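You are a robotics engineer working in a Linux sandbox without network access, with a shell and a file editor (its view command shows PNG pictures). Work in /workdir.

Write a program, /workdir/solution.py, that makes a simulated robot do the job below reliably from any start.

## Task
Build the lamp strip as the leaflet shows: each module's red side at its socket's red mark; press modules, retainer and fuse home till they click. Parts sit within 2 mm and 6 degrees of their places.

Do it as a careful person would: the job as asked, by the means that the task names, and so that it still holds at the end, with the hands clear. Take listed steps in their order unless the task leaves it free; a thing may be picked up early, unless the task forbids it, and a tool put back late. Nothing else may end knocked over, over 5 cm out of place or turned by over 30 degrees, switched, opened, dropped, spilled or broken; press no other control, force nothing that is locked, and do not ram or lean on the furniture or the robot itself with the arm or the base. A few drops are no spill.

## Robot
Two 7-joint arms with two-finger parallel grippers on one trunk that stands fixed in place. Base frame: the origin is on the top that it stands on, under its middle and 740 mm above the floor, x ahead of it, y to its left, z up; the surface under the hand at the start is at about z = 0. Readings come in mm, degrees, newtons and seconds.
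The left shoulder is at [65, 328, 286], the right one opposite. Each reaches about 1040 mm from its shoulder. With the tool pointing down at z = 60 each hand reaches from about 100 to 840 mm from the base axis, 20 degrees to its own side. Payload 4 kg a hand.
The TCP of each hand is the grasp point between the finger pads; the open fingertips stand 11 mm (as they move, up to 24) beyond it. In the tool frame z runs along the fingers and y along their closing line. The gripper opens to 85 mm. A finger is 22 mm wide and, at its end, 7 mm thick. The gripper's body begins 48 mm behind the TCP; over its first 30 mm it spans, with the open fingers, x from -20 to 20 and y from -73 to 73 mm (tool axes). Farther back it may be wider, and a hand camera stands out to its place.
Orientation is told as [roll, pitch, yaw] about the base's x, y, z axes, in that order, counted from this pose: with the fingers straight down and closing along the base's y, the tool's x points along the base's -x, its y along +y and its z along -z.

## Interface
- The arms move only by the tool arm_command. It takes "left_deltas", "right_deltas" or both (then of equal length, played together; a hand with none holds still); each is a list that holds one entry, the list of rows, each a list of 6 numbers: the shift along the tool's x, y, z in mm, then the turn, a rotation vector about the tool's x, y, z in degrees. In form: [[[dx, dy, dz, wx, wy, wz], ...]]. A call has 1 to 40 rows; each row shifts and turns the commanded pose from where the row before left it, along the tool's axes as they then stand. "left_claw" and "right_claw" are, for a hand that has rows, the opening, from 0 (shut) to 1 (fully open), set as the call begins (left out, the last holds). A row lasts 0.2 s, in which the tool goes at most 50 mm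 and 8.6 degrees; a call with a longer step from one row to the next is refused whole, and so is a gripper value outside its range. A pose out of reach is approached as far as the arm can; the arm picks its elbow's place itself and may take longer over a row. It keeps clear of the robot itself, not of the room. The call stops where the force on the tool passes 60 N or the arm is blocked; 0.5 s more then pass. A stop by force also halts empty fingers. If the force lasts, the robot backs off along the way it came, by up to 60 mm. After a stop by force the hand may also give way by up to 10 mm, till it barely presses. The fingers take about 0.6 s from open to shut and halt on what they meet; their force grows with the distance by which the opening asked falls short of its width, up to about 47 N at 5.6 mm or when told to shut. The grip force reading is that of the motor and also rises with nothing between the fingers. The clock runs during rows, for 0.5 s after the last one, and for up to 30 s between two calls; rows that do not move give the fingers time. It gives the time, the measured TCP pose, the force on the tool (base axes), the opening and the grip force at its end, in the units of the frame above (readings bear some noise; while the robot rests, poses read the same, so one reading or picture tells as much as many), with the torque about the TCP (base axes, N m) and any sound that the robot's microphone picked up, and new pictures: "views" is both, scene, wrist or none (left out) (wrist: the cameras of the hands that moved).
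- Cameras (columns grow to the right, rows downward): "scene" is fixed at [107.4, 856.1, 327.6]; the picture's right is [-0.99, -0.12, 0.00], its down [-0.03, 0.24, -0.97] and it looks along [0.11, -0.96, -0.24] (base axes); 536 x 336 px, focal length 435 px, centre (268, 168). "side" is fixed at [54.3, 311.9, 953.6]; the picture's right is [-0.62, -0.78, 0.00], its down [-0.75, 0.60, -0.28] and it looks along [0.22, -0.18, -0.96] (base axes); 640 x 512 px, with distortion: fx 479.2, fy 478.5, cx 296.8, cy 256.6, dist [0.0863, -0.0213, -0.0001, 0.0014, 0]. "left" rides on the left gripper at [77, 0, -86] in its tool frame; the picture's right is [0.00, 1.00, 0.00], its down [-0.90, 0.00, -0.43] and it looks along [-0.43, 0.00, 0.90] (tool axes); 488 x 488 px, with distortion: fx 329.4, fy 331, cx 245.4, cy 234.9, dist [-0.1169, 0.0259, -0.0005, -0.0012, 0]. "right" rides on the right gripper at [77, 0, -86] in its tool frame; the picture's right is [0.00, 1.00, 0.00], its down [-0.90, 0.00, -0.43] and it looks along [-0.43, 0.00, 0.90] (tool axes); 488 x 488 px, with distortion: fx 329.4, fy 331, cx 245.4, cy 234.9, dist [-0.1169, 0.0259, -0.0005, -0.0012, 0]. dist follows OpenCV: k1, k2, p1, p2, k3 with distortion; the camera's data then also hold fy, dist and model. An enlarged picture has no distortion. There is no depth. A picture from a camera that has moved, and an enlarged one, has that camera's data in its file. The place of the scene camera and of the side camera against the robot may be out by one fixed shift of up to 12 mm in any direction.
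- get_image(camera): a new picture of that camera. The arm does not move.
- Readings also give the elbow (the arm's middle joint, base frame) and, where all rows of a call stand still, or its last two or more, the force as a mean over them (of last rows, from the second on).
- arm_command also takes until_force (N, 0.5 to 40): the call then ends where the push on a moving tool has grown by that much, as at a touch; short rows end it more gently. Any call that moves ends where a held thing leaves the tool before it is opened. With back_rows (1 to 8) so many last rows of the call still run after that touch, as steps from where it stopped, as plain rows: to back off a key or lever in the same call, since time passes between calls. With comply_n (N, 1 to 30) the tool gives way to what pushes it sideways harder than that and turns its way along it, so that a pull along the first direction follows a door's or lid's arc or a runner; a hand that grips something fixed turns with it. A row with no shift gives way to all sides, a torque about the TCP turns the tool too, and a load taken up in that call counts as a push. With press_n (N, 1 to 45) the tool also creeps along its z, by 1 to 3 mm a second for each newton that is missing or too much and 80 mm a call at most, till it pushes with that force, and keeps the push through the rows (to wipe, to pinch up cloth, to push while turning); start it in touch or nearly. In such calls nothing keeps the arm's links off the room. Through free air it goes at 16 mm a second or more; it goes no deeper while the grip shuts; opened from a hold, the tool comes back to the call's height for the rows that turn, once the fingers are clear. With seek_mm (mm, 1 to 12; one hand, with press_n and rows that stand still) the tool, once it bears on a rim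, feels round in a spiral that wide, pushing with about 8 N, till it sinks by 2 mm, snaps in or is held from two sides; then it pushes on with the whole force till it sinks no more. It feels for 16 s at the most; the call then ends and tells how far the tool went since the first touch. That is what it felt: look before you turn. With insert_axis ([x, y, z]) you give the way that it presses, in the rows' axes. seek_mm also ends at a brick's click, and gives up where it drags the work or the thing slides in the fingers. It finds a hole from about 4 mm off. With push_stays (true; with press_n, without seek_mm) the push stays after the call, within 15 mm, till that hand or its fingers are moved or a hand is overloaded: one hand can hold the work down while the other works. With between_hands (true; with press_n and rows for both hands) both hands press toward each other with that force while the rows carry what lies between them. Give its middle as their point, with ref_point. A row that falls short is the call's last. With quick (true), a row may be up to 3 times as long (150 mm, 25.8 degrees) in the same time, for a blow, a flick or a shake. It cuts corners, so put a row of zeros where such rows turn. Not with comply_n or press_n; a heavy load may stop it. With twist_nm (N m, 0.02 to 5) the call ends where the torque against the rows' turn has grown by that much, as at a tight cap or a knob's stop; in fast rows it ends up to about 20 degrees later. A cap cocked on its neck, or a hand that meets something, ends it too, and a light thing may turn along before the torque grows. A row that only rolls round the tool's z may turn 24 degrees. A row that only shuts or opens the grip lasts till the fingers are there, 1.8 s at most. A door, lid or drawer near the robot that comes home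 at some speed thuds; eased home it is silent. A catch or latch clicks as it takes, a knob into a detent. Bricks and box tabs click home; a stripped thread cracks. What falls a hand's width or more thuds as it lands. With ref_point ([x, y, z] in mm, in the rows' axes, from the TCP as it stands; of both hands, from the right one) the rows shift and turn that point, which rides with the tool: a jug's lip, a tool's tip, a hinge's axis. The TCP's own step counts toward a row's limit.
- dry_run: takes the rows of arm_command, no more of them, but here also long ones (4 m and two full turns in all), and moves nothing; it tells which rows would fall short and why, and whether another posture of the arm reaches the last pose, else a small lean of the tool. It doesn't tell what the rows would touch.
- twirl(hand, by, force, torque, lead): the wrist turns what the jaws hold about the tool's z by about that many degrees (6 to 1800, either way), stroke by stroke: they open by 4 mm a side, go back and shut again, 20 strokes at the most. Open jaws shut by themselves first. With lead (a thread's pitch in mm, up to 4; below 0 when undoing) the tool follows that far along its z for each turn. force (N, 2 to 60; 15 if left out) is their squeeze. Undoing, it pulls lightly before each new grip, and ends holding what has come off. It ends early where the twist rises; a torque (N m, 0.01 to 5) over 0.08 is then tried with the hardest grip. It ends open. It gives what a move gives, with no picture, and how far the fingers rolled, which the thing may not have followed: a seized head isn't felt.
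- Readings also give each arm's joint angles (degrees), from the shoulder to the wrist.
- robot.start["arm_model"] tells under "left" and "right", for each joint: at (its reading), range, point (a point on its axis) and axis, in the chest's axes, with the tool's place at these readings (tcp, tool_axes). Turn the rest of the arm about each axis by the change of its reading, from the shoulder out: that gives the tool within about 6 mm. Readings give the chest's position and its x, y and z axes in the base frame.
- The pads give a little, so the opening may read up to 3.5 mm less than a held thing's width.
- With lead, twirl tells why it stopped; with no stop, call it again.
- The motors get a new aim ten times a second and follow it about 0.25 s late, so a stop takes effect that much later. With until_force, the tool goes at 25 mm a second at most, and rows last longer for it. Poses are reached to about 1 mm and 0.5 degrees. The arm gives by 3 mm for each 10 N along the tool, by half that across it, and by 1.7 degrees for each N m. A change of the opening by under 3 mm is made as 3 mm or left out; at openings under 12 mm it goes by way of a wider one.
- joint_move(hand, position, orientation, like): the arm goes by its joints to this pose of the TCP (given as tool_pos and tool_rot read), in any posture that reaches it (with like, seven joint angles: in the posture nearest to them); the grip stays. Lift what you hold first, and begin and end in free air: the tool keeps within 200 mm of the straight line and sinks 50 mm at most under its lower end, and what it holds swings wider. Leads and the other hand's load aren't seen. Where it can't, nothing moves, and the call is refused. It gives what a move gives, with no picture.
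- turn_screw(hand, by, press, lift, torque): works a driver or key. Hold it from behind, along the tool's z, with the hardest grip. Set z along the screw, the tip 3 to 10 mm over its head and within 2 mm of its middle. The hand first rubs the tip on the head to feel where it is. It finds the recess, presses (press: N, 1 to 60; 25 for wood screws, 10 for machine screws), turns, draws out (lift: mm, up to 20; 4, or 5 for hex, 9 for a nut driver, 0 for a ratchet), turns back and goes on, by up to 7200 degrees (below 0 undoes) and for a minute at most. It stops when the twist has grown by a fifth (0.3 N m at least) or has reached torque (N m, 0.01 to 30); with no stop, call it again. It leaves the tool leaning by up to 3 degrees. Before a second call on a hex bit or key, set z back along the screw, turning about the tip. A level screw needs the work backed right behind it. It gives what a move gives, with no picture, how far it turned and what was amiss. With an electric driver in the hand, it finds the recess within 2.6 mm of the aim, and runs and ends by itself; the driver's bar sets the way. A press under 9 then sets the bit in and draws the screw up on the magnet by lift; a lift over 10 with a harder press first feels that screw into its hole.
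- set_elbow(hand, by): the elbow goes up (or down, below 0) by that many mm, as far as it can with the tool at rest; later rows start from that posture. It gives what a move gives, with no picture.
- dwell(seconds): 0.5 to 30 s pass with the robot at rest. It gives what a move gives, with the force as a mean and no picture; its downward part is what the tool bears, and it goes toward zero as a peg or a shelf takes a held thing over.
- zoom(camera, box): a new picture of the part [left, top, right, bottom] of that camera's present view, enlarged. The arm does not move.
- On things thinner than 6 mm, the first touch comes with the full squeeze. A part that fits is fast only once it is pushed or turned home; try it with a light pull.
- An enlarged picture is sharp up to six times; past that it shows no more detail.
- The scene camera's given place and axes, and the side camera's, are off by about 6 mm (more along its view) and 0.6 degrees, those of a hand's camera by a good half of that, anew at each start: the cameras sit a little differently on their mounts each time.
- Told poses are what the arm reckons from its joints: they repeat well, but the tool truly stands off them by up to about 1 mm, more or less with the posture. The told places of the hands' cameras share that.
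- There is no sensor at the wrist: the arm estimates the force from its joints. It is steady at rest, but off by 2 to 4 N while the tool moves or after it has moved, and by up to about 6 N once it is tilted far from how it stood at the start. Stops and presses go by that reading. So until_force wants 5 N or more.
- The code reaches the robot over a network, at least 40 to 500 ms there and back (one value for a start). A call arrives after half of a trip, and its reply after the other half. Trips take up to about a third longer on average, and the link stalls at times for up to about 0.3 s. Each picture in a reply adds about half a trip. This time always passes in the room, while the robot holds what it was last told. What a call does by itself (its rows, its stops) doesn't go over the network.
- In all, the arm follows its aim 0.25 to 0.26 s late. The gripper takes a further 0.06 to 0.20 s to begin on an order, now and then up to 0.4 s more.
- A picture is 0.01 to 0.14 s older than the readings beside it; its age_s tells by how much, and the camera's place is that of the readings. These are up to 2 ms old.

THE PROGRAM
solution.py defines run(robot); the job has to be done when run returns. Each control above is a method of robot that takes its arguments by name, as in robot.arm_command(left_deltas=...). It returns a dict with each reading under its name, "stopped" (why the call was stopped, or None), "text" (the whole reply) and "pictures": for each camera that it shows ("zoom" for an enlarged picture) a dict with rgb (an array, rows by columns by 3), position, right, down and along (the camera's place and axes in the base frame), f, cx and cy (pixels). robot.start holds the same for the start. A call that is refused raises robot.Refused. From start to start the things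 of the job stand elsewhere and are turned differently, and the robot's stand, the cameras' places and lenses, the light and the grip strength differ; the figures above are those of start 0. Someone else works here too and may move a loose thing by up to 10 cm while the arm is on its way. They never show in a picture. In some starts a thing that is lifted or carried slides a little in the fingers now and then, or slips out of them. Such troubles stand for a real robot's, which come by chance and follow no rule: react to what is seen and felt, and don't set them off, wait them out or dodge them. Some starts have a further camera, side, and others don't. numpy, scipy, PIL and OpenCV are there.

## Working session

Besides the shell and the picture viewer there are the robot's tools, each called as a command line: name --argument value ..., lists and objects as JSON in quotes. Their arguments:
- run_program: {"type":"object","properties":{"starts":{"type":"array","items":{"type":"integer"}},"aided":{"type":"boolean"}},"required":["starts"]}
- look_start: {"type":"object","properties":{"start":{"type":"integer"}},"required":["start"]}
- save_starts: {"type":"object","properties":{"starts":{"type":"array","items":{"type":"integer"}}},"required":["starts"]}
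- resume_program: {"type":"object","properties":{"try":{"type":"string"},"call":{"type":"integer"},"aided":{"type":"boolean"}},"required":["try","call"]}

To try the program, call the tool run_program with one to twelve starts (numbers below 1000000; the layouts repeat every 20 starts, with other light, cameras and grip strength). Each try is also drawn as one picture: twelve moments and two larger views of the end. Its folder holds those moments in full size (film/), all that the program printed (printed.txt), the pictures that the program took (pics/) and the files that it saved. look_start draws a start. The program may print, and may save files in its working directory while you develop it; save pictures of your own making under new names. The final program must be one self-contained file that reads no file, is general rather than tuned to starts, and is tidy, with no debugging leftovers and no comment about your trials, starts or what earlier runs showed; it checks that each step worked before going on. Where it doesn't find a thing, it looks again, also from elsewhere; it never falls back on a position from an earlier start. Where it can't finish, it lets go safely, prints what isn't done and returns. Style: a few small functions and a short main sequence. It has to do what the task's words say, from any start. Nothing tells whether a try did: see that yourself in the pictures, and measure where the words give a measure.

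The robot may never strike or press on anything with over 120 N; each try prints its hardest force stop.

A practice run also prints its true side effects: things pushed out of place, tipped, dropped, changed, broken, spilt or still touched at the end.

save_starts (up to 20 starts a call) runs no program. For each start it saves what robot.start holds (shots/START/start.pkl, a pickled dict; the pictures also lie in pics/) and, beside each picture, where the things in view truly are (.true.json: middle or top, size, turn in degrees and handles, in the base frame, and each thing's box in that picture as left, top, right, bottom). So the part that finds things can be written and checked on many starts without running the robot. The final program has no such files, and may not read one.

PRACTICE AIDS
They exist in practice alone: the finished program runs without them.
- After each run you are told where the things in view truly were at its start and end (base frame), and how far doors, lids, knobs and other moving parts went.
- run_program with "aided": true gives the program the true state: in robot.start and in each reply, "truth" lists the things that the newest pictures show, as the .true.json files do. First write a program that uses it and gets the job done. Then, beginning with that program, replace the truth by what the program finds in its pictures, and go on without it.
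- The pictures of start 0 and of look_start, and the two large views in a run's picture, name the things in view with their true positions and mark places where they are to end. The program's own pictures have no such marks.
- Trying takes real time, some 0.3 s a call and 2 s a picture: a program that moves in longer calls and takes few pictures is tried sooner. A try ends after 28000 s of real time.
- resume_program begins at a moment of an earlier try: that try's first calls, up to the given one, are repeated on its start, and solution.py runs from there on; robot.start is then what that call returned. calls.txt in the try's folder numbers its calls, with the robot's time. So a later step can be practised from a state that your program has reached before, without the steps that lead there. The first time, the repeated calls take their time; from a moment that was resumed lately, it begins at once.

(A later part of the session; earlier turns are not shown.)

View /tmp/a.png

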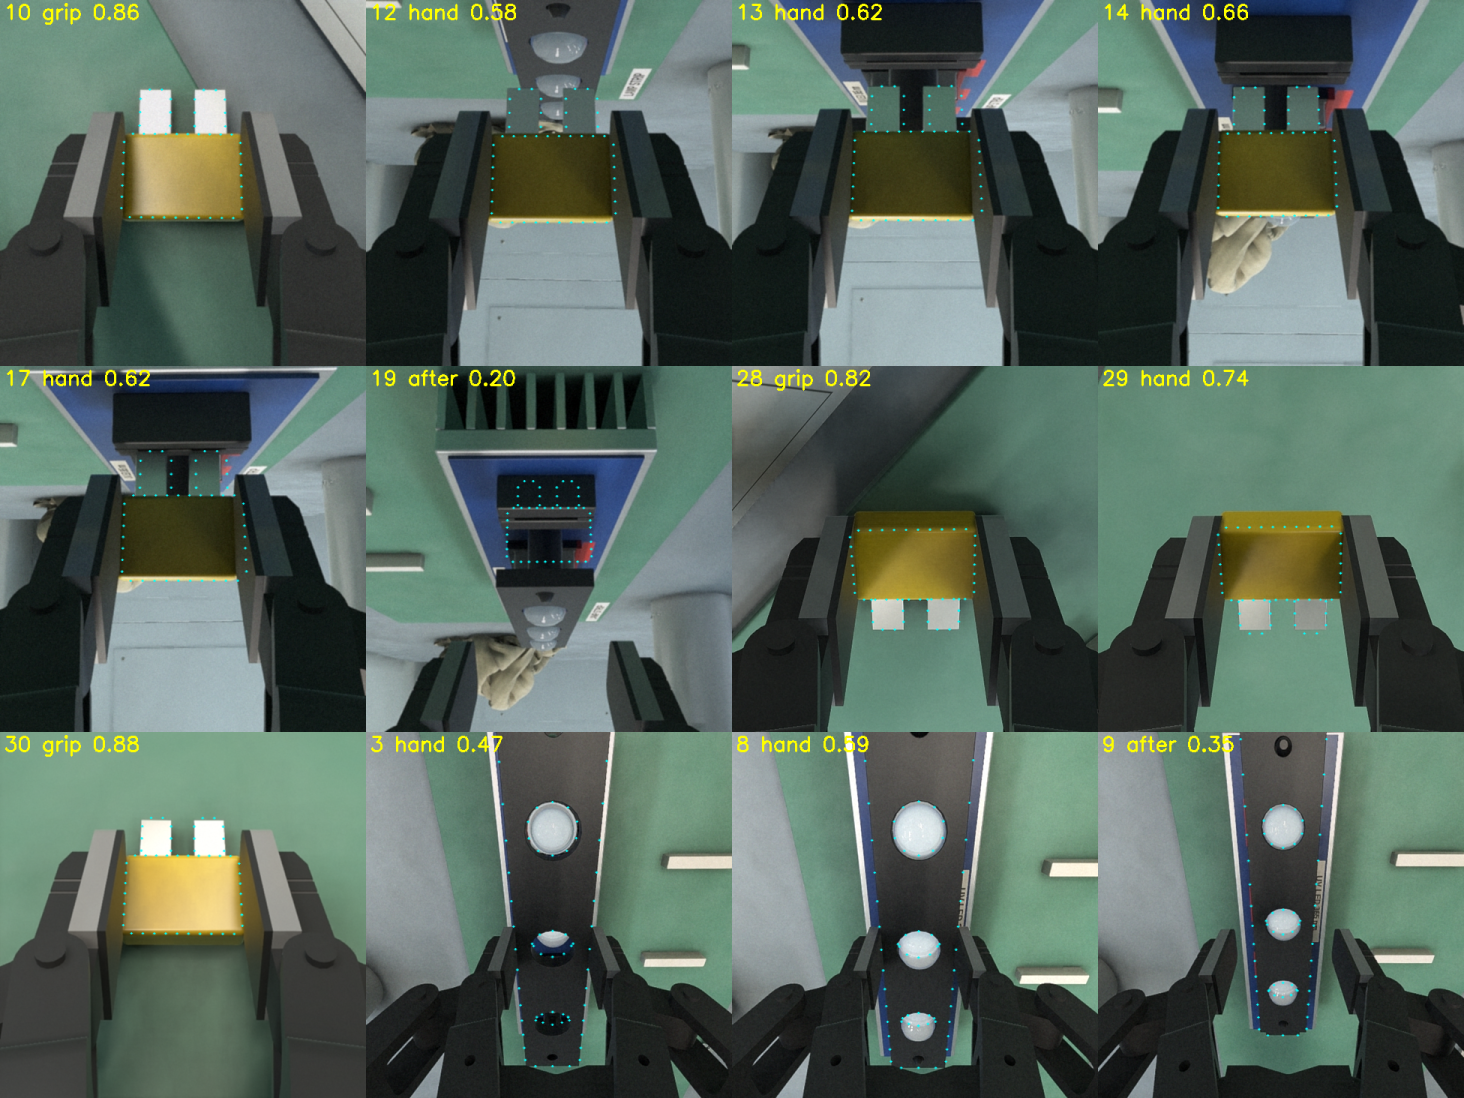

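```bash
cd /workdir; ls; ls dev runs; wc dev/p[0-9]_*.py; cat dev/p1_arm.py
```

```text
dev
pics
runs
shots
solution.py
start0
dev:
data.py
lib0.py
mont.py
ns.py
p1_arm.py
p2_sight.py
p3_bench.py
p4_work.py
t1.py
t2.py
t3.py
t4.py
t5.py
t6.py
t_cal.py
t_dump.py
t_geo.py
t_parts.py
t_plan.py

runs:
002_start0
003_start0
004_start0
005_start0
006_start0
007_start0
007_start5
008_start1
008_start10
008_start12
008_start14
008_start15
008_start17
008_start18
008_start19
008_start2
008_start5
008_start6
008_start8
009_start0
009_start7
010_start0
011_start0
011_start1
011_start3
011_start4
  230  1099  9644 dev/p1_arm.py
  210  1575 10963 dev/p2_sight.py
  148   922  7558 dev/p3_bench.py
  288  1701 13579 dev/p4_work.py
  876  5297 41744 total
"""Builds the lamp strip: three modules, three lenses, the retainer, the fuse.

Lengths are in mm, angles in degrees; a pose is a 4 x 4 matrix in the base frame.
"""
import itertools
from dataclasses import dataclass, replace
from functools import lru_cache

import cv2
import numpy as np
from numpy.linalg import inv, norm
from scipy import ndimage
from scipy.optimize import least_squares
from scipy.spatial.transform import Rotation


class Trouble(Exception):
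    """A step did not work out."""


# ---------------------------------------------------------------- poses

def frame(shift=(0, 0, 0), turn=(0, 0, 0)):
    pose = np.eye(4)
    pose[:3, :3] = Rotation.from_rotvec(turn, degrees=True).as_matrix()
    pose[:3, 3] = shift
    return pose


def level(x, y, z, yaw=0):
    return frame((x, y, z), (0, 0, yaw))


def raised(pose, by):
    return level(0, 0, by) @ pose


def apply(pose, points):
    return np.asarray(points, float) @ pose[:3, :3].T + pose[:3, 3]


def turn_of(pose):
    return Rotation.from_matrix(pose[:3, :3]).as_rotvec(degrees=True)


def offset(pose, goal):
    """Distance and angle between two poses."""
    change = inv(pose) @ goal
    return norm(change[:3, 3]), norm(turn_of(change))


def heading(vector):
    return np.degrees(np.arctan2(vector[1], vector[0]))


def wrap(angle):
    return (angle + 180) % 360 - 180


def pointing_down(position, yaw, lean=0):
    """Tool pose with its camera side toward yaw; lean swings the fingertips toward that side."""
    return level(*position, yaw) @ frame(turn=(0, -lean, 0)) @ frame(turn=(180, 0, 0))


def rows_between(start, goal, step, turn_step):
    """Rows that take the tool straight from start to goal."""
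    change = inv(start) @ goal
    shift, turn = change[:3, 3], turn_of(change)
    count = int(np.ceil(max(norm(shift) / step, norm(turn) / turn_step, 1e-3)))
    return [(np.r_[apply(frame(turn=-turn * i / count), shift), turn] / count).tolist() for i in range(count)]


# ---------------------------------------------------------------- arms

UPPER_ARM, FOREARM, WRIST_TO_TCP = 420.8, 314.4, 309.5
TOOL_TO_CAMERA = frame((77, 0, -86), (0, -25.5, 0)) @ level(0, 0, 0, 90)
PICTURE = 488
TRAVEL_Z = 135
STILL = [0.0] * 6


class View:
    """An enlarged picture of a hand camera, with the poses of camera and tool."""

    def __init__(self, picture, mount):
        self.rgb = picture['rgb'].astype(np.float32)
        self.told = frame(picture['position'])
        axes = np.c_[picture['right'], picture['down'], picture['along']]
        self.told[:3, :3] = Rotation.from_matrix(axes).as_matrix()
        self.tool = self.told @ inv(TOOL_TO_CAMERA)
        self.camera = self.told @ mount
        self.focal = picture['f']
        self.centre = np.array([picture['cx'], picture['cy']]) - 0.5

    def pixels(self, seen):
        return seen[..., :2] / np.maximum(seen[..., 2:], 1) * self.focal + self.centre

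    def project(self, points):
        return self.pixels(apply(inv(self.camera), points))

    def colours(self, pixels):
        """Colours at these pixels; NaN outside the picture."""
        where = [pixels[..., 1], pixels[..., 0]]
        return np.stack([ndimage.map_coordinates(self.rgb[..., i], where, order=1, cval=np.nan)
                         for i in range(3)], axis=-1)


class Hand:
    def __init__(self, robot, side):
        self.robot, self.side, self.reply = robot, side, robot.start
        base = robot.start['arm_model'][side]['point'][0]
        self.shoulder = np.add([base[0], base[1], 0], robot.start['chest position'])
        self.outward = 1 if side == 'left' else -1
        self.mount = np.eye(4)
        self.heard = ''

    def reading(self, name):
        return self.reply[f'{self.side}_{name}']

    @property
    def pose(self):
        pose = frame(self.reading('tool_pos'))
        pose[:3, :3] = Rotation.from_euler('xyz', self.reading('tool_rot'), degrees=True).as_matrix()
        return pose @ frame(turn=(0, 180, 0))

    def joints(self, pose):
        """Joint angles for a pose with the elbow straight up, or None out of reach."""
        reach = pose[:3, 3] - WRIST_TO_TCP * pose[:3, 2] - self.shoulder
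        far = norm(reach)
        if not 252 < far < 722:
            return None
        elbow = np.arccos((far ** 2 - UPPER_ARM ** 2 - FOREARM ** 2) / (2 * UPPER_ARM * FOREARM))
        lift = np.arccos(reach[2] / far) - np.arcsin(FOREARM * np.sin(elbow) / far)
        forearm = Rotation.from_euler('ZY', [np.radians(heading(reach)), lift + elbow]).as_matrix()
        wrist = Rotation.from_matrix(forearm.T @ pose[:3, :3] * [-1, -1, 1])
        twist, bend, roll = wrist.as_euler('ZYZ', degrees=True)
        if abs(twist) > 90:
            twist, bend, roll = wrap(twist + 180), -bend, wrap(roll + 180)
        sign = self.outward
        return [-sign * heading(reach), np.degrees(lift), 0, np.degrees(elbow), sign * twist, bend, sign * roll]

    def strain(self, pose):
        """Small where the arm stands at ease in this pose; infinite near the ends of its joints."""
        angles = self.joints(pose)
        if angles is None or abs(angles[5]) > 113 or max(abs(angles[6]), abs(self.roll(pose))) > 160:
            return np.inf
        return float(np.sum((np.subtract(angles[3:], (90, 0, 45, 0)) / (50, 80, 70, 130)) ** 4))

    def bearing(self, position):
        return heading(position[:2] - self.shoulder[:2])

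    def roll(self, pose):
        """How far the camera side is turned from pointing away from the shoulder."""
        return wrap(heading(pose[:3, 1]) + 90 - self.bearing(pose[:3, 3]))

    def route(self, start, goal):
        """Poses from start to goal, over the things on the table and clear of the wrist's stop."""
        ends = [raised(pose, max(0, TRAVEL_Z - pose[2, 3])) for pose in (start, goal)]
        rolls = [self.roll(pose) for pose in ends]
        between = []
        if norm(ends[0][:3, 3] - ends[1][:3, 3]) > 150 or abs(rolls[0] - rolls[1]) > 90:
            for share in (1 / 3, 2 / 3):
                position = ends[0][:3, 3] * (1 - share) + ends[1][:3, 3] * share
                out = position[:2] - self.shoulder[:2]
                position[:2] += out * (np.clip(norm(out), 290, 660) / norm(out) - 1)
                yaw = self.bearing(position) + rolls[0] * (1 - share) + rolls[1] * share
                between.append(pointing_down(position, yaw))
        return [ends[0], *between, ends[1], goal]

    def rows(self, poses, step=35, turn_step=8):
        poses = [self.pose, *poses]
        return [row for a, b in zip(poses, poses[1:]) if not np.allclose(a, b, atol=1e-4)
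                for row in rows_between(a, b, step, turn_step)]

    def can_follow(self, poses):
        rows = self.rows(poses, 300, 90)
        try:
            return 'fall short' not in self.robot.dry_run(**{f'{self.side}_deltas': [rows]})['text']
        except self.robot.Refused:
            return False

    def command(self, rows, gap=None, **options):
        if gap is not None:
            options[f'{self.side}_claw'] = float(np.clip(gap / 85, 0, 1))
        self.reply = self.robot.arm_command(**{f'{self.side}_deltas': [rows]}, **options)
        self.heard += ' '.join(line for line in self.reply['text'].splitlines() if line.startswith('heard'))
        if 'heard' in self.reply['text'] or self.reply['stopped']: print('     >>', self.reply['clock'], self.reply['stopped'], [l for l in self.reply['text'].splitlines() if 'heard' in l])
        return self.reply

    def move(self, *poses, step=35, **options):
        """Goes through the poses; says whether it came to the last one unhindered."""
        rows = self.rows(poses, step) or [STILL]
        for first in range(0, len(rows), 40):
            if self.command(rows[first:first + 40], **options)['stopped']:
                return False
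        shift, turn = offset(self.pose, poses[-1])
        return shift < 20 and turn < 4

    def travel(self, goal, **options):
        if not self.move(*self.route(self.pose, goal), **options):
            raise Trouble(f'the {self.side} hand did not arrive ({self.reply["stopped"]})')

    def park(self):
        place = self.shoulder + [230, 300 * self.outward, 0]
        self.travel(pointing_down((*place[:2], 230), self.bearing(place)))

    def unfold(self):
        """Goes high up and there into the posture with the elbow straight up."""
        high = raised(self.pose, 380 - self.pose[2, 3])
        self.move(high)
        place = self.shoulder + [380, 0, 0]
        goal = pointing_down((*place[:2], 380), np.sign(self.roll(high)) * 90)
        angles = Rotation.from_matrix((goal @ frame(turn=(0, 180, 0)))[:3, :3]).as_euler('xyz', degrees=True)
        self.reply = self.robot.joint_move(hand=self.side, position=goal[:3, 3].tolist(),
                                           orientation=angles.tolist(), like=[float(a) for a in self.joints(goal)])

    def zoom(self, box=(0, 0, PICTURE, PICTURE)):
        reply = self.robot.zoom(camera=self.side, box=[int(edge) for edge in box])
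        return View(reply['pictures']['zoom'], self.mount)

    def look(self, point, radius):
        """A picture of what lies within radius of a point."""
        lens = self.robot.start['pictures'][self.side]
        seen = apply(inv(self.pose @ TOOL_TO_CAMERA @ self.mount), point)
        slope = seen[:2] / seen[2]
        pixel = lens['f'] * slope * (1 + lens['dist'][0] * slope @ slope) + [lens['cx'], lens['cy']]
        half = np.clip(lens['f'] * radius / seen[2], PICTURE / 12, PICTURE / 2)
        pixel = np.clip(pixel, half, PICTURE - half)
        return self.zoom([*(pixel - half), *(pixel + half)])
```

```bash
cd /workdir; cat dev/p2_sight.py
```

```text
# ---------------------------------------------------------------- what the things look like

BRIGHT, DARK = (.3, .3, .4), (-.2, -.5, -.3)
RED, YELLOW, PURPLE, BLUE, GOLD = (1, -.6, -.4), (.6, .4, -1), (0, -1, 1), (-.6, -.4, 0), (.6, .4, 0)
NOT_GREEN, NOT_BLUE = (1.3, -1.3, 0), (.3, 0, -1)


def rectangle(x, y, length, width, step):
    """Points round a rectangle, with their outward normals."""
    def spread(size):
        count = max(2, round(size / step))
        return (np.arange(count) - (count - 1) / 2) * (size - 1.5) / count
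    return np.array([(x + t, y + s * width / 2, 0, s) for s in (-1, 1) for t in spread(length)]
                    + [(x + s * length / 2, y + t, s, 0) for s in (-1, 1) for t in spread(width)])


def circle(x, diameter, count):
    normals = np.exp(2j * np.pi * np.arange(count) / count).view(float).reshape(-1, 2)
    return np.c_[normals * diameter / 2 + [x, 0], normals]


def hole(outline):
    return outline * [1, 1, -1, -1]


def without(outline, *normal):
    return outline[outline[:, 2:] @ normal < .9]


def wall(outline, colour, bottom, top=None):
    """Edges of a shape that has more of a colour than what lies round it. The camera sees
    the bottom edge of a wall that faces it and the top edge of one that faces away."""
    return np.c_[outline, np.tile([bottom, bottom if top is None else top, *colour], (len(outline), 1))]


def block(length, width, bottom, top, x=0, y=0):
    return np.array([[x - length / 2, y - width / 2, bottom], [x + length / 2, y + width / 2, top]])


@dataclass(eq=False)
class Kind:
    name: str
    edges: np.ndarray   # x, y, normal (2), bottom, top, colour (3)
    blocks: list        # the room that it takes
    period: int         # it looks the same after this turn
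    cell: float         # grid on which it is searched
    sure: float         # share of its edges that have to agree with a picture
    base: float = 0     # height of its origin over what it stands on

    @property
    def radius(self):
        return norm(self.edges[:, :2], axis=1).max()


@dataclass(eq=False)
class Thing:
    kind: Kind
    pose: np.ndarray

    @property
    def place(self):
        return self.pose[:3, 3]


SOCKETS, PEGS, HOLDER = (-80, -20, 40), (-116, 76), 110
MAT_Z = 6

_corners = rectangle(0, 0, 29.66, 29.66, 3.5)
_corners = _corners[(abs(_corners[:, :2]).min(axis=1) > 7) & (_corners[:, 1] > -12)]
_stripe = rectangle(0, -13.98, 30, 2.34, 3)
_blades = np.vstack([rectangle(x, -15.9, 7.8, 11.9, 3.5) for x in (-7, 7)])

SINK = Kind('heat sink', np.vstack(
    [wall(rectangle(0, 0, 255, 64, 14), BLUE, 0), wall(rectangle(-20, 27, 70, 7, 9), BRIGHT, 0),
     wall(rectangle(HOLDER, 0, 17.6, 34, 5), NOT_BLUE, 0, 13)]
    + [wall(without(rectangle(x, -22.6, 30, 6, 5), 0, 1), RED, 0) for x in SOCKETS]
    + [wall(without(rectangle(x, 0, 36.8, 36.8, 9), 0, -1), NOT_BLUE, 0, 4.5) for x in SOCKETS]
    + [wall(rectangle(x + dx, 0, 5, 14, 7), GOLD, 0) for x in SOCKETS for dx in (-7, 7)]),
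    [block(260, 72, -32, 0), block(157, 37, 0, 4.5, -20), block(18, 34, 0, 13, HOLDER)]
    + [block(15, 15, 0, 23.4, x) for x in PEGS] + [block(7, 7, 0, 36, x) for x in PEGS], 360, 3, .3, 31.6)
MODULE = Kind('module', np.vstack([
    wall(rectangle(0, 0, 11, 11, 3), PURPLE, 14.2), wall(circle(0, 25.45, 16), DARK, 14.2, 20),
    wall(hole(circle(0, 20.4, 12)), DARK, 14.2, 20), wall(_corners, BRIGHT, 13.6),
    wall(_stripe[(_stripe[:, 3] < 0) | (_stripe[:, 3] > 0) & (abs(_stripe[:, 0]) > 6)], RED, 14.2)]),
    [block(30, 30, 0, 14), block(24, 24, 0, 20)], 360, 1.5, .5)
LENS = Kind('lens', wall(circle(0, 27, 36), BRIGHT, 8), [block(27, 27, 0, 8), block(21, 21, 0, 25)], 1, 1.5, .62)
_rim, _barrel = circle(0, 27, 48), circle(0, 21.6, 48)
HELD_LENS = replace(LENS, sure=.4, edges=np.vstack([      # as seen from its +x side, between the fingers
    wall(_rim[_rim[:, 2] > .4], BRIGHT, 5.5), wall(_rim[(_rim[:, 2] > .4) | (_rim[:, 2] < -.7)], BRIGHT, 8),
    wall(hole(_barrel[_barrel[:, 2] > .4]), BRIGHT, 8), wall(_barrel[_barrel[:, 2] < -.2], BRIGHT, 17)]))
RETAINER = Kind('retainer', np.vstack(
    [wall(rectangle(0, 0, 214, 40, 14), NOT_GREEN, 0, 8)]
    + [wall(hole(circle(x, 23, 10)), NOT_GREEN, 0, 8) for x in (-60, 0, 60)]),
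    [block(214, 40, 0, 8)], 180, 3, .35, 12)
FUSE = Kind('fuse', np.vstack([
    wall(rectangle(0, 0, 28.6, 19.7, 3), YELLOW, 8.8, 8.3), wall(without(_blades, 0, 1), (.7, 0, .3), 5)]),
    [block(29, 20, 0, 9), block(22, 12, 4, 5, 0, -16)], 360, 1.5, .65)
STAND = Kind('stand', np.vstack([wall(rectangle(0, 0, 34, 18, 4), BRIGHT, 13),
                                 wall(rectangle(0, 0, 22, 3, 4), DARK, 13)]), [block(34, 18, 0, 13)], 180, 1.5, .8)


# ---------------------------------------------------------------- finding things in pictures

def slopes(view, grid, bottom, top, *colour):
    """At each point of a level grid, the way out of such a wall as a complex number up to 1."""
    toward = (view.camera[:2, 3] - grid[..., :2]) @ [1, 1j]
    field = 0
    for height, side in ((bottom, 1), (top, -1)):
        shade = view.colours(view.project(grid + [0, 0, height])) @ colour
        fall = -np.nan_to_num(ndimage.gaussian_filter(shade, .7, (1, 0)) + 1j * ndimage.gaussian_filter(shade, .7, (0, 1)))
        field = field + fall / (abs(fall) + 4) * (side * (fall * toward.conj()).real > 0)
    return field.astype(np.complex64)


def search(view, kind, z, low, high, count):
    """Level poses between two corners at which the picture looks most like the thing."""
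    rim = int(kind.radius / kind.cell) + 2
    xs, ys = (np.arange(a - rim * kind.cell, b + rim * kind.cell, kind.cell) for a, b in zip(low, high))
    grid = np.stack(np.meshgrid(xs, ys, z, indexing='ij'), axis=-1)[:, :, 0]
    fields = {look: slopes(view, grid, *look) for look in set(map(tuple, kind.edges[:, 4:]))}
    rows, columns = len(xs) - 2 * rim, len(ys) - 2 * rim
    best, best_yaw = np.full((rows, columns), -np.inf), np.zeros((rows, columns))
    for yaw in np.arange(0, kind.period, np.degrees(2 * kind.cell / kind.radius)):
        turn, score = np.exp(1j * np.radians(yaw)), 0
        for edge in kind.edges:
            spot, normal = complex(*edge[:2]) * turn / kind.cell, complex(*edge[2:4]) * turn
            i, j = rim + round(spot.real), rim + round(spot.imag)
            score += (fields[tuple(edge[4:])][i:i + rows, j:j + columns] * np.complex64(normal.conjugate())).real
        best_yaw[score > best] = yaw
        best = np.maximum(best, score)
    peaks = np.argwhere(best == ndimage.maximum_filter(best, 2 * round(8 / kind.cell) + 1))
    peaks = sorted(map(tuple, peaks), key=lambda peak: -best[peak])[:count]
    return [level(xs[i + rim], ys[j + rim], z, best_yaw[i, j]) for i, j in peaks]


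def trace(view, edges, pose, reach):
    """Finds a thing's edges within reach of where they should lie. Gives a function that tells,
    for a pose of the thing in the camera's frame, by how many mm it misses each of them."""
    eye = apply(inv(pose), view.camera[:3, 3])
    faces = np.sum((eye[:2] - edges[:, :2]) * edges[:, 2:4], axis=1) > 0
    points = np.c_[edges[:, :2], np.where(faces, edges[:, 4], edges[:, 5])]
    pixels = view.project(apply(pose, points))
    along = view.project(apply(pose, points + np.c_[-edges[:, 3], edges[:, 2], 0 * faces] * .1)) - pixels
    along /= np.maximum(norm(along, axis=1, keepdims=True), 1e-9)
    across = along[:, ::-1] * [-1, 1] * np.sign(eye[2] - points[:, 2:])
    scale = view.focal / norm(eye - points, axis=1)
    blur = max(1, view.focal / 700)
    span = reach * np.median(scale) + 2 * blur
    steps = np.arange(-span, span, blur / 2)
    lines = pixels[:, None] + across[:, None] * steps[:, None]
    colours = np.mean([view.colours(lines + along[:, None] * blur * i) for i in (-1, 0, 1)], axis=0)
    light = colours ** 2 / (2 * np.nan_to_num(colours, nan=128).mean(axis=(1, 2), keepdims=True) + 1)
    profile = np.einsum('esc,ec->es', light, edges[:, 6:])
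    fall = np.nan_to_num(-ndimage.gaussian_filter1d(profile, 1.5, order=1, mode='nearest'))
    crest = (fall[:, 1:-1] > fall[:, :-2]) & (fall[:, 1:-1] >= fall[:, 2:]) & (fall[:, 1:-1] > 1.2)
    peak = (crest * fall[:, 1:-1] * np.exp(-(steps[1:-1] / span) ** 2)).argmax(axis=1) + 1
    seen = crest.any(axis=1)
    before, top, after = (fall[np.arange(len(fall)), peak + i] for i in (-1, 0, 1))
    offset = steps[peak] + (before - after) / np.minimum(before - 2 * top + after, -1e-6) * blur / 4
    found = pixels + across * offset[:, None]
    return lambda local: (np.sum((view.pixels(apply(local, points)) - found) * across, axis=1) / scale)[seen]


def settle(misses, freedom, tolerance, change):
    """The change, small against freedom, that best does away with most misses."""
    def costs(trial):
        return np.r_[tolerance * np.arctan(misses(trial) / tolerance), .3 * trial / freedom]
    return least_squares(costs, change, x_scale=freedom, max_nfev=12).x


def fit(view, kind, pose, freedom, reach=3, pivot=None):
    """Lays a thing's edges onto the picture; gives the share that agree and the pose. Freedom
    tells how far it may be shifted along and turned about each axis of the pivot (or its own)."""
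    pivot = pose if pivot is None else pivot
    to_camera, from_pivot = inv(view.camera) @ pivot, inv(pivot) @ pose
    grain = max(.3, .5 * norm(to_camera[:3, 3]) / view.focal)

    def placed(change):
        return to_camera @ frame(change[:3], change[3:]) @ from_pivot

    change = np.zeros(6)
    for span in np.geomspace(reach, 1.5 * grain, 5):
        misses = trace(view, kind.edges, view.camera @ placed(change), span)
        change = settle(lambda trial: misses(placed(trial)), np.array(freedom, float), span / 2, change)
    return np.sum(abs(misses(placed(change))) < grain) / len(kind.edges), view.camera @ placed(change)


def fit_mount(views, poses):
    """How a camera truly sits on its hand, from views of the sink and its pose in each."""
    traces = [trace(view, SINK.edges, pose, .6) for view, pose in zip(views, poses)]
    sink = level(*poses[0][:3, 3], heading(poses[0][:3, 0]))

    def misses(change):
        mount, placed = frame(change[:3], change[3:6]), sink @ frame(change[6:9], change[9:])
        return np.concatenate([miss(inv(view.told @ mount) @ placed) for view, miss in zip(views, traces)])

    change = np.zeros(12)
    for tolerance in (20, 2, .3):
        change = settle(misses, np.array([10, 10, 10, 2, 2, 2, 20, 20, 20, .3, .3, 5]), tolerance, change)
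    return frame(change[:3], change[3:6]), sink @ frame(change[6:9], change[9:]), np.median(abs(misses(change)))


def red_side_back(view, pose):
    """The one of a module's four like poses that has its red side toward -y."""
    def redness(turned):
        stripe = apply(turned, [(x, -14, 14.2) for x in (-12, -9, 9, 12)])
        return np.nansum(view.colours(view.project(stripe)) @ RED)
    return max((pose @ level(0, 0, 0, yaw) for yaw in range(0, 360, 90)), key=redness)
```

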